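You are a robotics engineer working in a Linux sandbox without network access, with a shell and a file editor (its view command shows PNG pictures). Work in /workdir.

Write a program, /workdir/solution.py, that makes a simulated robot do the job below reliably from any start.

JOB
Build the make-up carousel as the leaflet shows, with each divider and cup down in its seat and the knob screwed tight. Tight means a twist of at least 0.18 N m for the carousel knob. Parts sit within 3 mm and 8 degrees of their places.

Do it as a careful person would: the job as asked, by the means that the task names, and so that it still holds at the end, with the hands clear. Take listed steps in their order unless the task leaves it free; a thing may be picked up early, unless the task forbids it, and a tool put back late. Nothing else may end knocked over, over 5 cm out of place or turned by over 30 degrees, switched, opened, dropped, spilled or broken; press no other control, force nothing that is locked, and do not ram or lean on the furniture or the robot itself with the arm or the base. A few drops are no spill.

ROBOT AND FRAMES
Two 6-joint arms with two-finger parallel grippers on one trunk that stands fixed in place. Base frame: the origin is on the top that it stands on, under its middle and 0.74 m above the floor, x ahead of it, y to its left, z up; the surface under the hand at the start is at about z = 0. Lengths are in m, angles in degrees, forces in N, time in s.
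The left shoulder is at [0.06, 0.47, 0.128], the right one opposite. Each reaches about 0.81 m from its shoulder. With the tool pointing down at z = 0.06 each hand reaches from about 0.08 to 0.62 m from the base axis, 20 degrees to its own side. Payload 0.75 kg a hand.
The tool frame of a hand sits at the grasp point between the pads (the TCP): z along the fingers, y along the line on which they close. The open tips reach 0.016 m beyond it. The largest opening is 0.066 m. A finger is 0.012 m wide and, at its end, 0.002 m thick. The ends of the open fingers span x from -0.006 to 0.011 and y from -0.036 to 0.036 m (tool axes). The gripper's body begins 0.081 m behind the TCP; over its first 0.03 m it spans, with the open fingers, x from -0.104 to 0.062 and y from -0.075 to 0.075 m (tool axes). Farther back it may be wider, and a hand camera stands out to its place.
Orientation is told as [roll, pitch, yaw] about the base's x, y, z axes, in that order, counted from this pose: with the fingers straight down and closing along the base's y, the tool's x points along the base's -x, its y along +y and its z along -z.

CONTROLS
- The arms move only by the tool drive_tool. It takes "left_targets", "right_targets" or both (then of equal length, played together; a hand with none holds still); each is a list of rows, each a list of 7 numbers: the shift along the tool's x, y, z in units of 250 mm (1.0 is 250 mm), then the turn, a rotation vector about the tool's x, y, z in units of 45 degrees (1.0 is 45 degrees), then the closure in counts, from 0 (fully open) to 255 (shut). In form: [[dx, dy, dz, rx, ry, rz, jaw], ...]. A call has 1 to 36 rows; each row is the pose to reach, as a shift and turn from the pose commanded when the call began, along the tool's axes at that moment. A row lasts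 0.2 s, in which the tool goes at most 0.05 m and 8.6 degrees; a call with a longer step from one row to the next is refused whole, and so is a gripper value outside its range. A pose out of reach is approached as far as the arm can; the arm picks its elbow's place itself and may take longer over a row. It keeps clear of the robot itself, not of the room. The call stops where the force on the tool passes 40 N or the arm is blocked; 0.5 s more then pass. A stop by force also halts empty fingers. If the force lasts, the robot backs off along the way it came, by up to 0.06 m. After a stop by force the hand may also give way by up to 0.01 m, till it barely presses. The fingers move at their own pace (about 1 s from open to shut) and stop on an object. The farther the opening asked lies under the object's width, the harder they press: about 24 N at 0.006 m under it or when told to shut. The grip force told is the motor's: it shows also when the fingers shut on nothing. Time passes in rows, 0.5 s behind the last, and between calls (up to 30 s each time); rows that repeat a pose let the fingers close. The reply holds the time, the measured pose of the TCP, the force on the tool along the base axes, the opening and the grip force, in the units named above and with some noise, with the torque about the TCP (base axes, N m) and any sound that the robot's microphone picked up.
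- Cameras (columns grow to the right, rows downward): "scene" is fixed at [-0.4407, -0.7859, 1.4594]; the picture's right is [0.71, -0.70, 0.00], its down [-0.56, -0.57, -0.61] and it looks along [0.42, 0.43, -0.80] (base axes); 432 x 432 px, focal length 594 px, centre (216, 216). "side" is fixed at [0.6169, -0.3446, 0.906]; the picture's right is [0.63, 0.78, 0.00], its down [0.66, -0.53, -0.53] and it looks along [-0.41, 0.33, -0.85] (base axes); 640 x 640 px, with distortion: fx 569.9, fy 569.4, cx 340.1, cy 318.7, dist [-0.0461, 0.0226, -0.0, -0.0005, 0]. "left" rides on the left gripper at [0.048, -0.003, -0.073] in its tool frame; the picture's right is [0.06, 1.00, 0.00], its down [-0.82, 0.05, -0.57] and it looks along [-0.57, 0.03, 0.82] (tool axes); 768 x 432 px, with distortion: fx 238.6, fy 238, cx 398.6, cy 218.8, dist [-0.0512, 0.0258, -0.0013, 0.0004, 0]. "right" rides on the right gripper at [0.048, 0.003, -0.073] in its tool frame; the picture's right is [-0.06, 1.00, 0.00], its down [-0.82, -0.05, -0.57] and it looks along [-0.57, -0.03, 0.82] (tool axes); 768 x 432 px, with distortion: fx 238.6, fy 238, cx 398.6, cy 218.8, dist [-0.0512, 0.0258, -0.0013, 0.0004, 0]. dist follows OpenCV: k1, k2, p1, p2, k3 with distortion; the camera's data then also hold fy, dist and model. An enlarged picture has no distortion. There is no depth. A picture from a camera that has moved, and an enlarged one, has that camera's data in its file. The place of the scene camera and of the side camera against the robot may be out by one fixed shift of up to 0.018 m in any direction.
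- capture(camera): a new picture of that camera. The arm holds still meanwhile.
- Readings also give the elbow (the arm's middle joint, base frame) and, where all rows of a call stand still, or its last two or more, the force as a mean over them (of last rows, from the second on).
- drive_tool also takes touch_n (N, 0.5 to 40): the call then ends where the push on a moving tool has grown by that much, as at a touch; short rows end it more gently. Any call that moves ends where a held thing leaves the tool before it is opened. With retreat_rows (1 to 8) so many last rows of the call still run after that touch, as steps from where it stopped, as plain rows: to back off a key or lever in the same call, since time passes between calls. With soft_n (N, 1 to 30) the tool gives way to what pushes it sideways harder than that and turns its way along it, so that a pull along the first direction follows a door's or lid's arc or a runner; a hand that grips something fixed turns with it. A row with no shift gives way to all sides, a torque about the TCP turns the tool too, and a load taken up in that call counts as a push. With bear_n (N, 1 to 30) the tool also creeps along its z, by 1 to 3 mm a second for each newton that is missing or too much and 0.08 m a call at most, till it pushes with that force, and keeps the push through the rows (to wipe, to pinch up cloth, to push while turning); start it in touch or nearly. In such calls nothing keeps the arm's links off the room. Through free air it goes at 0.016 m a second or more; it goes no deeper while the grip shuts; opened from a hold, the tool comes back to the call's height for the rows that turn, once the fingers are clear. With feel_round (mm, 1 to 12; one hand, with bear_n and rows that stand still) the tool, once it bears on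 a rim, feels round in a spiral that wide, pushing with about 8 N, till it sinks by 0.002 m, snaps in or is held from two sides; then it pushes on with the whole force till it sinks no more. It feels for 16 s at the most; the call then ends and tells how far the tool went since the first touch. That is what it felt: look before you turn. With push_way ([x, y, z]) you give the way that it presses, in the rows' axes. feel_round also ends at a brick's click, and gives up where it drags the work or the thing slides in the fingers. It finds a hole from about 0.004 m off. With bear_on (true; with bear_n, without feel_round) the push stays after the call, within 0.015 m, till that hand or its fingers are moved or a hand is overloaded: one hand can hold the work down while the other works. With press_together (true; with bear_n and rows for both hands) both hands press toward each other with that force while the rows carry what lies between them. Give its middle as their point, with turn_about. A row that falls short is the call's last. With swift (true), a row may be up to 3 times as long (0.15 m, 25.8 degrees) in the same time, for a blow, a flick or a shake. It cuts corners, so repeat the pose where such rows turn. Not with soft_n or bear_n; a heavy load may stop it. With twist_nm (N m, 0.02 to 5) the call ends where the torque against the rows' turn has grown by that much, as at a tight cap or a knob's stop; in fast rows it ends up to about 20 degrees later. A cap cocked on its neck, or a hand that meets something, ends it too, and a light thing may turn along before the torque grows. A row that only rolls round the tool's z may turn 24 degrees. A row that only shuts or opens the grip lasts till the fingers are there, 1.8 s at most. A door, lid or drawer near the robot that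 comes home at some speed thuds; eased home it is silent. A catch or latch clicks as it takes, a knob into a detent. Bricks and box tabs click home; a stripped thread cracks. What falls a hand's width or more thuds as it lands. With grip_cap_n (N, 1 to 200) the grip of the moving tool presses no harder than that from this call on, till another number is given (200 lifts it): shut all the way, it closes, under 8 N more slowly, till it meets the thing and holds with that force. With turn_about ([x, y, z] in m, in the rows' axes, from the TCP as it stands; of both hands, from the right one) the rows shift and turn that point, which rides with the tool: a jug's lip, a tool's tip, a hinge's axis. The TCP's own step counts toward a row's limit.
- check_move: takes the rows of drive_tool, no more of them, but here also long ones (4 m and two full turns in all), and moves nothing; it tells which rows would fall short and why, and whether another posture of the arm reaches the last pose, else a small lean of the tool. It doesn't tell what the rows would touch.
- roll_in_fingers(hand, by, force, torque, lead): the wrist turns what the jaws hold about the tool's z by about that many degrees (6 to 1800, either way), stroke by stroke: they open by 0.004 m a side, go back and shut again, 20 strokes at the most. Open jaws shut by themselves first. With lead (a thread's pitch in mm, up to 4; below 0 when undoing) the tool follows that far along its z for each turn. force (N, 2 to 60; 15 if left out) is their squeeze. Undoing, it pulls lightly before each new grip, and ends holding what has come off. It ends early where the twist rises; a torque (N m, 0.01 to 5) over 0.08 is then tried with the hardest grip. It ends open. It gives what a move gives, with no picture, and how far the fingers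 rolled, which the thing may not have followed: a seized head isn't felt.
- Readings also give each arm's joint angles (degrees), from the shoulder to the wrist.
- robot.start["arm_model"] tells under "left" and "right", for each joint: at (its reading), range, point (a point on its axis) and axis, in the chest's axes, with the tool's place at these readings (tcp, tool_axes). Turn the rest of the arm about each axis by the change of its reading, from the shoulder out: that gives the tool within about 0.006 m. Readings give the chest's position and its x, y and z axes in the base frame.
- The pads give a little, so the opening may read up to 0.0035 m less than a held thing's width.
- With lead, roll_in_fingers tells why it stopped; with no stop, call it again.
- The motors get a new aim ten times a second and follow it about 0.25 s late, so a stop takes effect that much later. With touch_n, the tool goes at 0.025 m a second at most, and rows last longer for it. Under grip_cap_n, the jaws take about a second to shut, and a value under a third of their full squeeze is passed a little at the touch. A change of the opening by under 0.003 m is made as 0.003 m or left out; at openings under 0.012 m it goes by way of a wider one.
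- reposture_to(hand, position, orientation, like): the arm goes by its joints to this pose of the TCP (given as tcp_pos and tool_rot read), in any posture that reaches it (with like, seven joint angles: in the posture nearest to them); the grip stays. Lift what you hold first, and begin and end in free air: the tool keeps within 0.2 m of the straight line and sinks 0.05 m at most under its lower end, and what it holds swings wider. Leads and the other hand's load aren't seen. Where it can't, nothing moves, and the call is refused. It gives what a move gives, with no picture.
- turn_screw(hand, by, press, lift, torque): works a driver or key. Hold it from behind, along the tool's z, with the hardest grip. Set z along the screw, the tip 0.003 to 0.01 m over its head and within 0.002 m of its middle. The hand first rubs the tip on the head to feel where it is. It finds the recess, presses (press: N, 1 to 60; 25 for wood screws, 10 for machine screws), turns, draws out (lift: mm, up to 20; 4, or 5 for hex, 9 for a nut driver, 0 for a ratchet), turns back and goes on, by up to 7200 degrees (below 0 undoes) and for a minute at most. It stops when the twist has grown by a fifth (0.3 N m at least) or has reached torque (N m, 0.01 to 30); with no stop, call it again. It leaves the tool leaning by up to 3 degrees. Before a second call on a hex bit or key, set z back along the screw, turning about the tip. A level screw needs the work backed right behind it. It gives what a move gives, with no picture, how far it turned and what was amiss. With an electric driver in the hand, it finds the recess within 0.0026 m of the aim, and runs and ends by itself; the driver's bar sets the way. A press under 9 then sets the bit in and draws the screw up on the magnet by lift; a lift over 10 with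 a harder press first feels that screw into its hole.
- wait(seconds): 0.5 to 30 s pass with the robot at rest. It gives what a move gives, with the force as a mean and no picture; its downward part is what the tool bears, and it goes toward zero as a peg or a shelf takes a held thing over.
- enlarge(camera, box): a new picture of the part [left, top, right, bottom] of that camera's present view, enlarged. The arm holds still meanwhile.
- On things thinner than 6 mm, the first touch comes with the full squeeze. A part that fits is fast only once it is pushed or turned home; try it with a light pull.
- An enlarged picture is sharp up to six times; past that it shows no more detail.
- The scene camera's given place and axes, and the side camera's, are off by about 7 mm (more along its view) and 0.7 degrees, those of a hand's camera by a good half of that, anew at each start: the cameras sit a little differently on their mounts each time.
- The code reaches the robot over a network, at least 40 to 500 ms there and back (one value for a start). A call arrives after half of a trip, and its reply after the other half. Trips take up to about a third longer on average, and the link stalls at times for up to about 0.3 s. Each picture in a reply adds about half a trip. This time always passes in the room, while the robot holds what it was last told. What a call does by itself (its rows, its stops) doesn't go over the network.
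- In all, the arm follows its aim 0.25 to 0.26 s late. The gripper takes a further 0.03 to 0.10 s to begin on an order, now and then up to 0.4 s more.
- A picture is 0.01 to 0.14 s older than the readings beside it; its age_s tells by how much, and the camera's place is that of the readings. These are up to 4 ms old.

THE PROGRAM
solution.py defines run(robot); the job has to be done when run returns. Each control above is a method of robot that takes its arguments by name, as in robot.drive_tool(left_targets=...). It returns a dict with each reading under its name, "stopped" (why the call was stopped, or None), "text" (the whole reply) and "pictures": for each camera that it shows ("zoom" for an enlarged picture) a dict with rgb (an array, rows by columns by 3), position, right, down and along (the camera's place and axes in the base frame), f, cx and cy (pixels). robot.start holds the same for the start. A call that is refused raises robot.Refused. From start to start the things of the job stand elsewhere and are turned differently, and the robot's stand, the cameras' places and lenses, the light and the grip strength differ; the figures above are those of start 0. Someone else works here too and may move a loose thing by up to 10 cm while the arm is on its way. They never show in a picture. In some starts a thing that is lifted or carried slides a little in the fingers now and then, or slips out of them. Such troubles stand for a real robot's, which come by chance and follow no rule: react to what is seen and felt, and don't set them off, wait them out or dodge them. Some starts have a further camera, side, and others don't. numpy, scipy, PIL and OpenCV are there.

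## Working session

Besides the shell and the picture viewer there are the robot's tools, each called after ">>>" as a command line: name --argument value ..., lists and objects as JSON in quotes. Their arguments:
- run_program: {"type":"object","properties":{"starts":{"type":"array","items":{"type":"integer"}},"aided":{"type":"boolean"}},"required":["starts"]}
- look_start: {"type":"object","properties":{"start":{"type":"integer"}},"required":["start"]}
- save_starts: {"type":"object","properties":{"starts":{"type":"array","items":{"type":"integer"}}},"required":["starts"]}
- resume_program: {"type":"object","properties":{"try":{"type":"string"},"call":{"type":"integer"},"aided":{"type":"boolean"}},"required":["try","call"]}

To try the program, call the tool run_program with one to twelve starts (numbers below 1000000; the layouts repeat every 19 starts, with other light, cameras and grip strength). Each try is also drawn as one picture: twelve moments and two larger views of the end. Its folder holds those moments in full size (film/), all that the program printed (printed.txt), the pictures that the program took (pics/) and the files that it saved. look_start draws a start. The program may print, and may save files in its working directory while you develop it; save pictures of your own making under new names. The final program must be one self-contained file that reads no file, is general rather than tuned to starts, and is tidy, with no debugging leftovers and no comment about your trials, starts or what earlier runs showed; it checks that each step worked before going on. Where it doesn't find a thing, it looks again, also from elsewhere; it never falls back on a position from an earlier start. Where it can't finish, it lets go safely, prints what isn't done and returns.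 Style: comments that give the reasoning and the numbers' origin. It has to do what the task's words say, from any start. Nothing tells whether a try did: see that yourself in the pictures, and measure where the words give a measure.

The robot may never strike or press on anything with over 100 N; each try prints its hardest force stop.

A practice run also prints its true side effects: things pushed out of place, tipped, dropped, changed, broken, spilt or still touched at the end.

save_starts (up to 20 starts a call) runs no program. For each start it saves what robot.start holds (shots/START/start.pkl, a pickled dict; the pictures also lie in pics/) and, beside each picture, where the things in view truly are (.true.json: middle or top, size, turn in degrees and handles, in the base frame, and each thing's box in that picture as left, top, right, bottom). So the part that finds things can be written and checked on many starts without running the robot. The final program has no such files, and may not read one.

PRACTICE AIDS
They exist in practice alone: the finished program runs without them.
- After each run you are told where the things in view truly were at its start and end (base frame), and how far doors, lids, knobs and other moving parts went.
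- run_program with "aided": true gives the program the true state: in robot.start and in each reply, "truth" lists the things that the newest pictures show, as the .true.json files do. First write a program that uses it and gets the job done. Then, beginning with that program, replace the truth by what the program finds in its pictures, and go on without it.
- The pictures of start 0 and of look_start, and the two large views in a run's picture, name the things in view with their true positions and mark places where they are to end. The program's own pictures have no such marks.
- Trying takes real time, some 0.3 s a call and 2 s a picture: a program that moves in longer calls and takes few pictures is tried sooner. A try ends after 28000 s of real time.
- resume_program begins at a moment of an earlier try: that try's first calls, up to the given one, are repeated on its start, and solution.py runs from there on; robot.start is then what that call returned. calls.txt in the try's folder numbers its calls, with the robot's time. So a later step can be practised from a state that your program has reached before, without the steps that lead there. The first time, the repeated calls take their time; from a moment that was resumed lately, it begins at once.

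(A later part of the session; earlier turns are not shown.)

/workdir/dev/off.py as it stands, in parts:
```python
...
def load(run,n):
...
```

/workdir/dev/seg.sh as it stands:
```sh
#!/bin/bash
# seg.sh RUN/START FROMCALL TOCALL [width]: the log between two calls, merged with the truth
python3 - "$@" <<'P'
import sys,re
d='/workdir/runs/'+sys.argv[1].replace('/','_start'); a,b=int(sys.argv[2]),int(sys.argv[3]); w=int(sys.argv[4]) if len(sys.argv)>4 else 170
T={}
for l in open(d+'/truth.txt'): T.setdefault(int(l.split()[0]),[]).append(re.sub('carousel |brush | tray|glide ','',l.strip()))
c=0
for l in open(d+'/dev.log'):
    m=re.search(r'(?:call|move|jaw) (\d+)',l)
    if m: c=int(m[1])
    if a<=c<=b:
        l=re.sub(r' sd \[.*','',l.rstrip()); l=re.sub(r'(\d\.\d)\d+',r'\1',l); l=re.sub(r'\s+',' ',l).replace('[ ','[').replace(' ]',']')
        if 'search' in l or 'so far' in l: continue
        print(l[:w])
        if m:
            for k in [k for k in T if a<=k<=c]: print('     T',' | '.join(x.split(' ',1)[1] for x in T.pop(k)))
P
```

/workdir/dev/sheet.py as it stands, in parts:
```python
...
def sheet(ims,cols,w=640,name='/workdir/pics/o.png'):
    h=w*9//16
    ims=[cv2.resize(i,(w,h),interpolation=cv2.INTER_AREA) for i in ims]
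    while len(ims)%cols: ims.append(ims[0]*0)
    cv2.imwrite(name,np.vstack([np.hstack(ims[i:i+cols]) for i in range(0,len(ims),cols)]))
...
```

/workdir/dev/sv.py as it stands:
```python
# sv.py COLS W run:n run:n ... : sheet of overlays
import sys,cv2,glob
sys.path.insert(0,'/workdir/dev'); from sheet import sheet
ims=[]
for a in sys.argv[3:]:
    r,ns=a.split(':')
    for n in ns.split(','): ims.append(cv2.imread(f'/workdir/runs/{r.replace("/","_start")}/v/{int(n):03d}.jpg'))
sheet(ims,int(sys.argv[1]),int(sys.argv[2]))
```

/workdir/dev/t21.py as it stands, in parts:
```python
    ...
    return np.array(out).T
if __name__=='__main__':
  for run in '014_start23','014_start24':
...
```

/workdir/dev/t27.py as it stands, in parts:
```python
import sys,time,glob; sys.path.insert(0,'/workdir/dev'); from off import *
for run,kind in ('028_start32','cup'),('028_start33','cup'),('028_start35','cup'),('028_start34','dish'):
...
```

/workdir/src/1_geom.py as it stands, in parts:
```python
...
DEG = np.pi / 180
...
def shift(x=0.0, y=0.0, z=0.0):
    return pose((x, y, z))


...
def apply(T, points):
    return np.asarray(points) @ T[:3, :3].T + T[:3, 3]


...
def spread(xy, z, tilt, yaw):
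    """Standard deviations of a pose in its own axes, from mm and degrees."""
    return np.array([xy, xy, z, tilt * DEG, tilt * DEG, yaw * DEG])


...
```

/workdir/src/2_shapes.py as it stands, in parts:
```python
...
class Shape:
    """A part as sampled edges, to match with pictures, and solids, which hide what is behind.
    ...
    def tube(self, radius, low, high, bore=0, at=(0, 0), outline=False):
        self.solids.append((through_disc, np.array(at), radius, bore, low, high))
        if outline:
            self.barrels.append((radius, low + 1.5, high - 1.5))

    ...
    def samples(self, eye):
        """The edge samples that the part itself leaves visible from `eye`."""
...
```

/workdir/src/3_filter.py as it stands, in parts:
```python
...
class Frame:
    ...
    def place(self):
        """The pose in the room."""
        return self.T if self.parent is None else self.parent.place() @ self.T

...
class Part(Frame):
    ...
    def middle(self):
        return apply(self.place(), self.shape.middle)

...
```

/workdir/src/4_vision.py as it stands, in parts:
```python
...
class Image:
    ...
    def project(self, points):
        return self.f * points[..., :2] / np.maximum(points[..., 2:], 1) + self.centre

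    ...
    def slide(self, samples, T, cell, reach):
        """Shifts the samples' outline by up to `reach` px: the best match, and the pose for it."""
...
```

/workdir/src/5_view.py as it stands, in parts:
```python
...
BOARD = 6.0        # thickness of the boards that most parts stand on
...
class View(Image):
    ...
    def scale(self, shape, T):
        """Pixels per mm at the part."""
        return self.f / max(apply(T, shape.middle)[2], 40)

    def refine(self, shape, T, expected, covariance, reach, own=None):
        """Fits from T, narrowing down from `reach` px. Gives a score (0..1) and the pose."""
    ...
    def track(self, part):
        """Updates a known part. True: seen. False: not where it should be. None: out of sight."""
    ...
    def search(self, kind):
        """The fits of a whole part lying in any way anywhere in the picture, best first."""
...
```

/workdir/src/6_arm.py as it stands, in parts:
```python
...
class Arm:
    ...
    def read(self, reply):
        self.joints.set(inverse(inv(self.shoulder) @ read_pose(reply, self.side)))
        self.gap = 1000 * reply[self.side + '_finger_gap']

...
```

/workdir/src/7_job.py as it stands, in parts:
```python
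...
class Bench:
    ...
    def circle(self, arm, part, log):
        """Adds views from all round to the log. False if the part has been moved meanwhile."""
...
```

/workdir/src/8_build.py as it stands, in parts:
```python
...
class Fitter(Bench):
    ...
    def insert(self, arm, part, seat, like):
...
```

```bash
cd /workdir; dev/seg.sh 030/47 395 470 130 | grep -E "==|turntable|view" | sed -E 's/\| divider.*//; s/T (foot|ring)[^t]*tilt [0-9]+ yaw [-0-9.]+ \|/T/' | awk '/T /{ if ($NF==p) next; p=$NF } {print}' | head -60
```

```text
     T turntable [322, 29, 98] tilt 0 yaw 88.0 
     T turntable [322, 29, 98] tilt 0 yaw 79.0 
     T turntable [322, 29, 98] tilt 0 yaw 78.0 
     T turntable [322, 30, 98] tilt 1 yaw 77.0 
-- view 98 left f=235 call 403 cpu 55
 match turntable 0.6 n=403 d [0.2 0.2 -0.1 -0.6 -0.5 -2.8]
 match turntable 0.6 n=380 d [0.3 0.2 -0.0 -0.5 -0.7 -6.4]
 match turntable 0.6 n=376 d [0.0 0. 0.1 0.0 -0.1 -0.0]
-- view 99 right f=549 call 404 cpu 55
 match turntable 0.6 n=676 d [0.2 -0.3 -0.0 0.1 -0.4 -0.5]
 match turntable 0.6 n=668 d [0.2 -0.3 -0.0 0.2 -0.4 -3.4]
 match turntable 0.8 n=673 d [0.0 -0.0 0. -0.0 -0.0 -6.4]
 SURPRISE turntable
     T turntable [322, 29, 98] tilt 0 yaw 76.0 
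-- view 100 left f=234 call 406 cpu 56
 match turntable 0.7 n=456 d [-0.1 0.1 0.0 0.2 0.7 -0.2]
-- view 101 right f=549 call 407 cpu 56
 match turntable 0.8 n=674 d [0.0 -0.1 -0.0 -0.0 0.4 -0.1]
     T turntable [322, 29, 98] tilt 0 yaw 75.0 
-- view 102 left f=235 call 420 cpu 56
 match turntable 0.7 n=386 d [0.3 0.1 0.2 0.0 -0.1 -1.5]
-- view 103 right f=551 call 421 cpu 57
 match turntable 0.8 n=668 d [0.0 -0.1 -0.1 -0.0 0.0 0.0]
-- view 104 left f=234 call 423 cpu 57
 match turntable 0.7 n=444 d [0.1 -0.1 0.0 -0.0 0.1 0.2]
-- view 105 right f=553 call 424 cpu 57
 match turntable 0.8 n=661 d [-0.0 0.0 0.0 -0.0 0.1 0.0]
     T ring [323, 26, 21] tilt 0 yaw -112.0 | turntable [323, 26, 98] tilt 0 yaw 73.0 
     T turntable [323, 26, 98] tilt 0 yaw 64.0 
     T turntable [323, 25, 98] tilt 0 yaw 57.0 
-- view 106 left f=234 call 438 cpu 57
 match turntable 0.6 n=353 d [2.4 2.0 0.2 0.2 -0.1 4.0]
 match turntable 0.6 n=356 d [2.6 2.0 0.4 0.3 -0.3 3.5]
 match turntable 0.6 n=355 d [0. 0.0 0.0 -0.0 -0.0 0.0]
 SURPRISE turntable
-- view 107 right f=554 call 439 cpu 58
 match turntable 0.5 n=672 d [-0.1 -0.0 -0.2 -0.1 0.2 -0.]
 match turntable 0.5 n=660 d [-0.1 -0.0 -0.2 -0.2 0.2 -2.8]
 match turntable 0.6 n=678 d [-0. -0.0 -0.0 0.0 0.0 -9.0]
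     T turntable [323, 26, 98] tilt 0 yaw 56.0 
     T turntable [323, 26, 98] tilt 0 yaw 53.0 
-- view 108 left f=241 call 448 cpu 58
 match turntable 0.5 n=353 d [0.4 -0.1 -0.0 0.1 -0.2 2.0]
 match turntable 0.5 n=340 d [0.3 -0.0 -0.2 -0.2 -0.1 -0.0]
 match turntable 0.5 n=341 d [0.1 -0.1 0.1 0.3 -0.1 -0.0]
-- view 109 right f=554 call 449 cpu 59
 match turntable 0.5 n=671 d [-0.1 0.1 -0.1 -0.2 0.2 -0.2]
 match turntable 0.5 n=662 d [-0.2 0.1 -0.1 -0.2 0.2 -3.6]
 match turntable 0.5 n=660 d [-0.0 0.0 -0.0 0.0 0.0 -2.2]
-- view 110 left f=264 call 452 cpu 60
 match turntable 0.5 n=505 d [-0.0 0.0 -0.0 -0.1 -0.0 -2.]
 match turntable 0.5 n=505 d [-0.0 0.0 -0.0 -0.1 -0.0 -2.0]
 match turntable 0.5 n=505 d [0. -0. -0. -0.0 -0. -0.0]
-- view 111 right f=554 call 453 cpu 60
 match turntable 0.5 n=663 d [-0.0 0.0 -0.1 0.0 0.1 -0.5]
 match turntable 0.5 n=657 d [-0.1 0.0 -0.2 0.0 0.0 -1.6]
 match turntable 0.5 n=651 d [0.0 0.0 0.0 0.0 -0.0 -2.4]
== mount divider call 453
== fetch divider left [225. 221. 35.] tilt 20 q [-70. 6. 121. 27. 51. -87.]
-- view 112 left f=556 call 458 cpu 61
```

```bash
cd /workdir; grep -m1 "STOPPED" runs/030_start41/dev.log; dev/seg.sh 030/41 468 474 190 | grep -E "move|==|TROUB"; grep -E "right n=" runs/030_start41/dev.log | sed -n '/move 3[0-9][0-9]/p;/move 4[0-7][0-9]/p' | cut -c1-70; grep -n "divider left \[192. 374" -A42 runs/030_start40/dev.log | grep -vE "move.*n=1 " | cut -d- -f2- | sed -E 's/ +/ /g; s/(\.[0-9])[0-9]+/\1/g' | cut -c1-150 | head -40
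```

```text
   STOPPED 472 stopped in row 12 (left hand): the force on the tool passed its limit at 40 N (the readings are from after the stop) (hand on the other arm); the commanded pose is now the measured one
 move 468 left n=1 at [191.9 -28.5 63.6] err [0.0 -0.4 3.6] F [-2.8, 2.3, 8.5] gap 2.8 miss [-0.1 0.6 3.7 0.3 0.3 -0.0]
 move 471 left n=2 at [192.2 -28. 73.9] err [0.6 1.2 -8.2] F [-1.1, 3.1, -3.5] gap 2.8 miss [-0.7 -1.3 14.7 -0.5 -0.0 0.0]
!! TROUBLE the divider does not go in
!! TROUBLE the left arm stopped: stopped in row 12 (left hand): the force on the tool passed its limit at 40 N (the readings are from after the stop) (hand on the other arm); the commanded p
 move 472 left n=10 at [210.7 -17.6 188.9] err [19.1 11.6 -36.4] F [0.8, -8.6, 1.6] gap 2.8 miss [-22.8 -11.5 129.7 -7.4 -0.1 -0.2]
 move 473 left n=2 at [214.1 -13.9 205.7] err [3.4 3.7 -11.1] F [0.2, 20.4, -13.9] gap 2.8 miss [-27.1 -15.9 146.5 -10.1 -0.5 -0.3]
== mount divider call 473
== set down call 473
   move 320 right n=21 at [205.9 -99.9 275.5] err [-0.48  0.3  -2.88] 
   move 390 right n=11 at [ 194.9 -126.2  250.8] err [-1.06  0.39  0.6
   move 475 right n=37 at [ 293.3 -338.5  271.2] err [-6.7  -0.12 11.2
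19. 2. 128. -16. 75. -9.]
 move 537 right n=39 at [ 298.2 -337. 265.5] err [-1.7 1.3 5.4] F [4.2, 3.2, 3.8] gap 24.5 
 jaw 538 left 16.0 -> 16.0 grip 0.1
 move 539 left n=13 at [217.4 372.4 105.9] err [ 0.3 -1.7 1.5 ] F [1.5, -0.2, 1.0] gap 16.0 
-- view 128 left f=662 call 540 cpu 78
 match divider 0.7 n=60 d [ 0.1 1.5 -0.6 0.0 0.5 -0.4] sd [0.6 0.6 1.2 0.4 0.5 0.3]
-- view 129 left f=567 call 544 cpu 78
 match divider 0.6 n=60 d [ 0.0 0.2 -0.1 -0.0 0.2 -0.2] sd [0.5 0.4 1.0 0.3 0.5 0.3]
 match divider 0.7 n=62 d [ 1.5 3.0 -2.6 2.5 -3.2 -0.6] sd [5.0 5.0 5.0 5. 5.0 5. ]
 match divider 0.8 n=62 d [ 4.1 -0.0 -1.9 -0.1 -1.6 0. ] sd [5.0 5.0 5.0 5. 5.0 5. ]
 SURPRISE divider
-- view 130 left f=419 call 554 cpu 78
 match divider 0.4 n=60 d [-1.2 0.4 -0.6 -0.0 1.3 0. ] sd [2.4 0.5 1.9 0.4 2.7 0.3]
 match divider 0.8 n=60 d [ 0.0 2.7 2.1 2.5 -1.5 -0.3 ] sd [5.5 5.0 5.3 5.0 5.6 5.0]
 match divider 0.8 n=60 d [-0.2 -0.0 -0.2 -0.0 -0.1 0.0] sd [5.5 5.0 5.3 5.0 5.6 5.0]
 SURPRISE divider
 jaw 560 left 0.0 -> 3.0 grip 25.9
 move 561 left n=3 at [197.2 375.4 107.2] err [1.8 0.4 0.2] F [0.7, 0.2, -4.7] gap 3.0 
-- view 131 left f=466 call 562 cpu 78
 match divider 0.7 n=78 d [-0.1 4.1 0.3 3.3 -0.5 -0.6] sd [1.1 1.1 0.8 2.0 2.0 2.0]
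== insert divider in hand [ 0.9 0.4 0.9 -3.1 -0.6 -1.1]
 move 564 left n=49 at [256.3 90.8 129.8] err [ 0.4 0.9 -2.7] F [-2.2, 4.9, -0.5] gap 3.0 miss [ 1.4 -0.5 44.1 -0.1 -0.4 -0.1]
 jaw 565 right 66.0 -> 66.0 grip 0.0
 move 566 right n=21 at [ 201.4 -101.3 279.2] err [-1.7 -0.0 0.4] F [-0.7, -5.1, -3.4] gap 66.0 
-- view 132 left f=323 call 567 cpu 79
 match turntable 0.8 n=410 d [-0.4 -0.4 0.6 -0. -0.1 0.0] sd [0.8 0.8 0.6 0.4 0.4 2.0]
```

```bash
cd /workdir; grep -E "divider" runs/030_start41/truth.txt | awk '$1<300' | awk '{print $1,$4,$5,$6}' | head -20 | xargs; grep -E "ring" runs/030_start41/truth.txt | head -8 | xargs; c=$(grep -m1 "== mount ring" runs/030_start41/dev.log | awk '{print $NF}'); dev/seg.sh 030/41 $c $((c+32)) 130 | grep -vE "^ +T |view" | tail -24; grep -E "== (fetch|mount)|TROUBLE" -A1 runs/030_start41/dev.log | grep -oE "mount .*" | head -6 | xargs
```

```text
1 [192, 375, 35] 1 [192, 325, 35] 1 [192, 275, 35] 1 [192, 225, 35] 97 [205, 381, 35] 97 [207, 331, 35] 97 [210, 281, 35] 97 [212, 231, 35]
1 glide ring [218, 160, 11] tilt 0 yaw -63.0 1 ring dish [347, -99, 14] tilt 0 yaw 30.0 97 glide ring [235, 142, 11] tilt 0 yaw -58.0 122 glide ring [235, 142, 11] tilt 0 yaw -59.0 123 glide ring [234, 141, 55] tilt 0 yaw -59.0 125 glide ring [256, 36, 77] tilt 1 yaw -107.0 126 glide ring [256, 37, 76] tilt 0 yaw -107.0 129 glide ring [256, 36, 73] tilt 0 yaw -107.0
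 match ring 0.7 n=170 d [0.4 -0.6 0.7 3.1 -0.3 0.0]
 move 64 left n=15 at [190.8 398.5 219.4] err [-1.2 0.1 0.8] F [3.2, -1.1, 2.3] gap 66.0
 match divider 0.7 n=47 d [-0.8 -0.5 1.2 -0.5 -0.1 0.1]
 match divider 0.7 n=64 d [0.3 -0.4 1.8 -0.3 -0.1 -0.0]
 match divider 0.6 n=74 d [-9.0 -0.5 0.4 -0.5 8.0 -0.0]
 match divider 0.8 n=74 d [10.2 -0.6 -1.9 -0.8 6.3 0.8]
 match divider 0.8 n=74 d [-0.7 1.0 -0.5 1.3 1.2 -0.6]
 SURPRISE divider
 move 66 left n=12 at [299.6 338.9 257.8] err [-0.3 0.5 -2.2] F [-3.4, 1.4, -3.1] gap 66.0
 move 67 right n=30 at [156.8 -372.8 177.9] err [0.9 -1.0 0.9] F [2.2, 2.3, 1.5] gap 66.0
 match cup 0.8 n=194 d [-0.2 -0.1 0.1 -0.0 0.2 -0.]
 match sleeve 0.8 n=149 d [0.2 -0.1 -0.6 0.0 0.1 0.2]
 move 69 right n=24 at [144.3 -112. 176.7] err [-1.9 -0.4 -2.4] F [-0.9, -5.4, -2.0] gap 66.0
 match foot 0.8 n=151 d [0.3 -0.0 -0.1 0.1 0.0 -0.0]
 match cup 0.9 n=187 d [-0.6 -0.6 0.6 -0.0 0.4 -0.0]
 move 71 right n=27 at [300.1 -337.5 260.2] err [0.0 0.8 0.1] F [4.7, 2.7, 1.8] gap 66.0
 move 72 left n=29 at [178.9 372. 185.3] err [0.3 -0.4 1.0] F [2.4, -1.8, 1.9] gap 66.0
 match divider 0.8 n=74 d [-0.2 -0.1 0.0 0.1 0.0 0.0]
 match divider 0.8 n=74 d [0.1 -0.1 -0.4 0.0 0.0 0.0]
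 match divider 0.8 n=74 d [0.1 -0.3 1.5 -0.8 -0.2 0.0]
== fetch ring left [217. 157. 9.] tilt 10 q [-60. 15. 118. -9. 35. 17.]
 jaw 74 left 54.0 -> 53.9 grip 0.1
 move 76 left n=38 at [214.3 170.4 67.7] err [-0.4 0.3 -1.1] F [0.6, -0.8, 2.8] gap 53.9
 match ring 0.8 n=167 d [0.1 1.1 0.8 2.3 -0.1 -0.0]
mount ring call 45 mount ring call 99 mount turntable call 159 mount sleeve call 222 mount divider call 294 mount divider call 386
```

```bash
cd /workdir; dev/seg.sh 030/41 77 99 130 | grep -vE "view" | cut -c1-130 | tail -32; n=$(grep -E "^-- view .* call (8[0-9]|9[0-9]|10[0-4]) " runs/030_start41/dev.log | awk '{print $3}' | head -4| xargs | tr ' ' ','); rm -f pics/o.png; python3 dev/sv.py 2 700 030/41:$n
```

```text
 match ring 0.8 n=167 d [0.1 1.1 0.8 2.3 -0.1 -0.0]
 move 78 left n=1 at [215.4 168.6 60.6] err [0.4 0.6 -0.9] F [-1.5, 0.8, 2.3] gap 53.9
 move 79 left n=1 at [215.9 166.8 53.9] err [0.5 0.7 -0.3] F [-1.4, 3.0, 1.3] gap 53.9
 move 80 left n=1 at [216. 165.6 44.5] err [0.2 1.3 -2.4] F [-2.2, 5.3, 1.1] gap 53.9
 match ring 0.8 n=166 d [-0.1 0.2 0.5 0.6 0.0 -0.0]
 move 82 left n=1 at [216.4 164. 44.5] err [0.4 0.1 0.1] F [-0.5, 1.0, 1.9] gap 53.9
 move 83 left n=1 at [216.2 162.8 41.7] err [0.2 -0.4 0.0] F [-1.4, 1.3, 1.6] gap 53.9
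 move 84 left n=1 at [215.9 163.4 38.9] err [-0.2 0.5 -0.0] F [0.5, 0.7, 2.5] gap 53.9
 move 85 left n=1 at [215.7 162.7 37.] err [-0.5 0.3 0.7] F [0.3, 1.3, 2.6] gap 53.9
 move 86 left n=1 at [216.2 160.7 33.5] err [-0.2 -1.1 -0.1] F [0.9, -2.5, 3.5] gap 53.9
 move 87 left n=1 at [216.1 159.9 32.5] err [-0.4 -1.5 1.5] F [-0.2, -0.7, 3.9] gap 53.9
 move 88 left n=1 at [215.5 159.8 29.4] err [-1.1 -1.1 1.0] F [-1.4, -1.2, 4.1] gap 54.2
 move 89 left n=1 at [215.9 159.1 26.2] err [-0.8 -1.3 0.5] F [-0.2, -2.1, 3.7] gap 54.2
 match ring 0.8 n=165 d [-0.1 0.2 0.3 0.3 0.0 -0.]
 move 91 left n=1 at [215.7 159.8 25.1] err [-1.0 -0.5 -0.6] F [-3.2, 1.9, 2.2] gap 54.2
 move 92 left n=1 at [215.4 159.9 25.] err [-1.3 -0.4 -0.6] F [-2.6, -0.4, 0.8] gap 54.2
 move 93 left n=1 at [215.6 159.9 25.] err [-1.2 -0.4 -0.6] F [-1.9, 0.1, 0.5] gap 54.2
 move 94 left n=1 at [215.2 160.7 24.7] err [-1.5 0.3 -0.9] F [-4.3, 0.7, -0.7] gap 54.2
 move 95 left n=1 at [215.2 160.8 24.7] err [-1.5 0.4 -0.9] F [-2.2, -1.0, 2.8] gap 54.2
 move 96 left n=1 at [215.3 160.8 24.7] err [-1.4 0.4 -0.9] F [-4.3, 1.5, 2.0] gap 54.2
 jaw 97 left 0.0 -> 10.2 grip 32.8
     T ring [235, 142, 11] tilt 0 yaw -58.0 | turntable [375, 301, 79] tilt 0 yaw 6.0 | divider [205, 381, 35] tilt 0 yaw 2.0 | di
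!! TROUBLE the fingers missed the ring
 jaw 98 left 22.2 -> 22.3 grip 0.2
 move 99 left n=3 at [219.9 169.9 69.1] err [5.2 1.7 -0.9] F [-0.8, -0.8, -5.1] gap 22.3
== mount ring call 99
== fetch ring left [217. 158. 10.] tilt 0 q [-62. 21. 108. -3. 50. -50.]
```

View /workdir/pics/o.png

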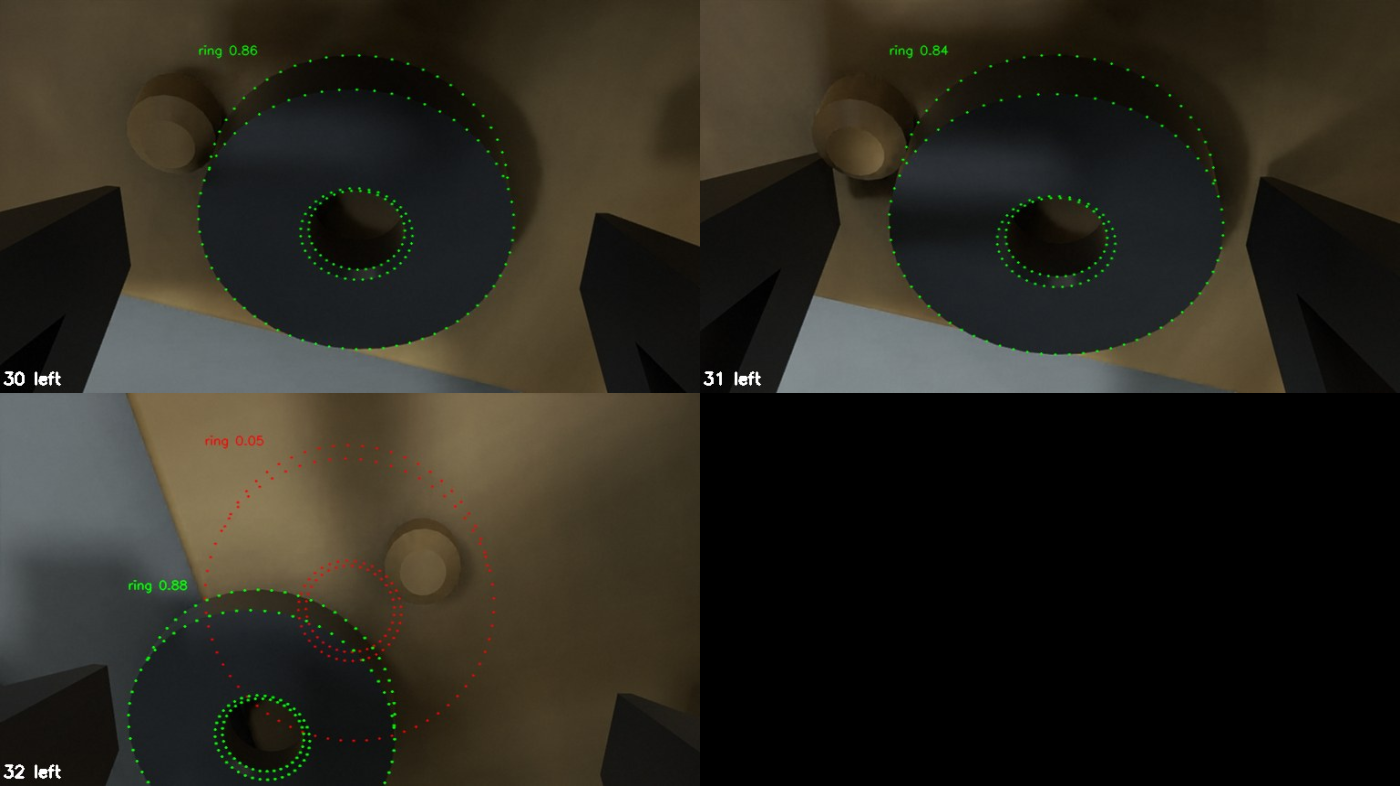

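```bash
cd /workdir; cat > dev/t29.py <<'E'
import sys,re,glob,time; sys.path.insert(0,'/workdir/dev'); from off import *; from sheet import sheet
def peg(R=6,H=10,r=3.6,c=2.4):
    s=Shape('wood',R,H,0); s.circle(R,0); s.circle(R,H-c); s.circle(r,H); s.tube(R,0,H-c,outline=True); s.tube(r,0,H); return s
P=peg()
def pegs(view,part,P):
    out=[]; to=inv(view.camera.place()); m=part.middle()
    for a in np.arange(12)*30*DEG:
        T=to@shift(m[0]+31*np.cos(a),m[1]+31*np.sin(a),BOARD); sc=view.scale(P,T)
        S=P.samples(inv(T)[:3,3])
        _,T=view.slide(S,T,1,8*sc)
        s,T=view.refine(P,T,T,np.diag(spread(2,1,1,1)**2),3)
        out.append((s,T))
    return out
if __name__=='__main__':
  ims=[]
  for run in sys.argv[1:]:
    log=open(f'/workdir/runs/{run.replace("/","_start")}/dev.log').read().split('== fetch ring')[0]
    ns=[int(seg.split()[0]) for seg in log.split('-- view ')[1:] if re.search(r'match ring 0\.[6-9]',seg)]
    for n in ns[:2]:
        b,v=load(run,n); ring=b.kit['ring'][0]; v.track(ring)
        r=pegs(v,ring,P); im=v.raw[:,:,::-1].copy()
        u=v.project(apply(inv(v.camera.place()),ring.middle())); sc=v.f/apply(inv(v.camera.place()),ring.middle())[2]; k=3.2/sc
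        M=np.array([[k,0,170-k*u[0]],[0,k,170-k*u[1]]]); im=cv2.warpAffine(im,M,(340,340),flags=cv2.INTER_CUBIC)
        for s,T in r:
            if s>0.25:
                p=M@np.r_[v.project(apply(T,[0,0,5])),1]; cv2.putText(im,f'{s:.2f}',(int(p[0])-15,int(p[1])+30),0,0.5,(0,255,0) if s>0.5 else (0,0,255),1); cv2.circle(im,(int(p[0]),int(p[1])),2,(255,0,0),-1)
        cv2.putText(im,f'{run} {n} {sc:.1f}',(3,15),0,0.5,(255,255,255),1); ims.append(im)
  sheet(ims,6,256)
E
rm -f pics/o.png; python3 dev/t29.py 030/{30,34,35,40,41,42,43,44,45,47,48,51} 028/{31,32,33,36,37,38,39}
```

```text
(no output)
```

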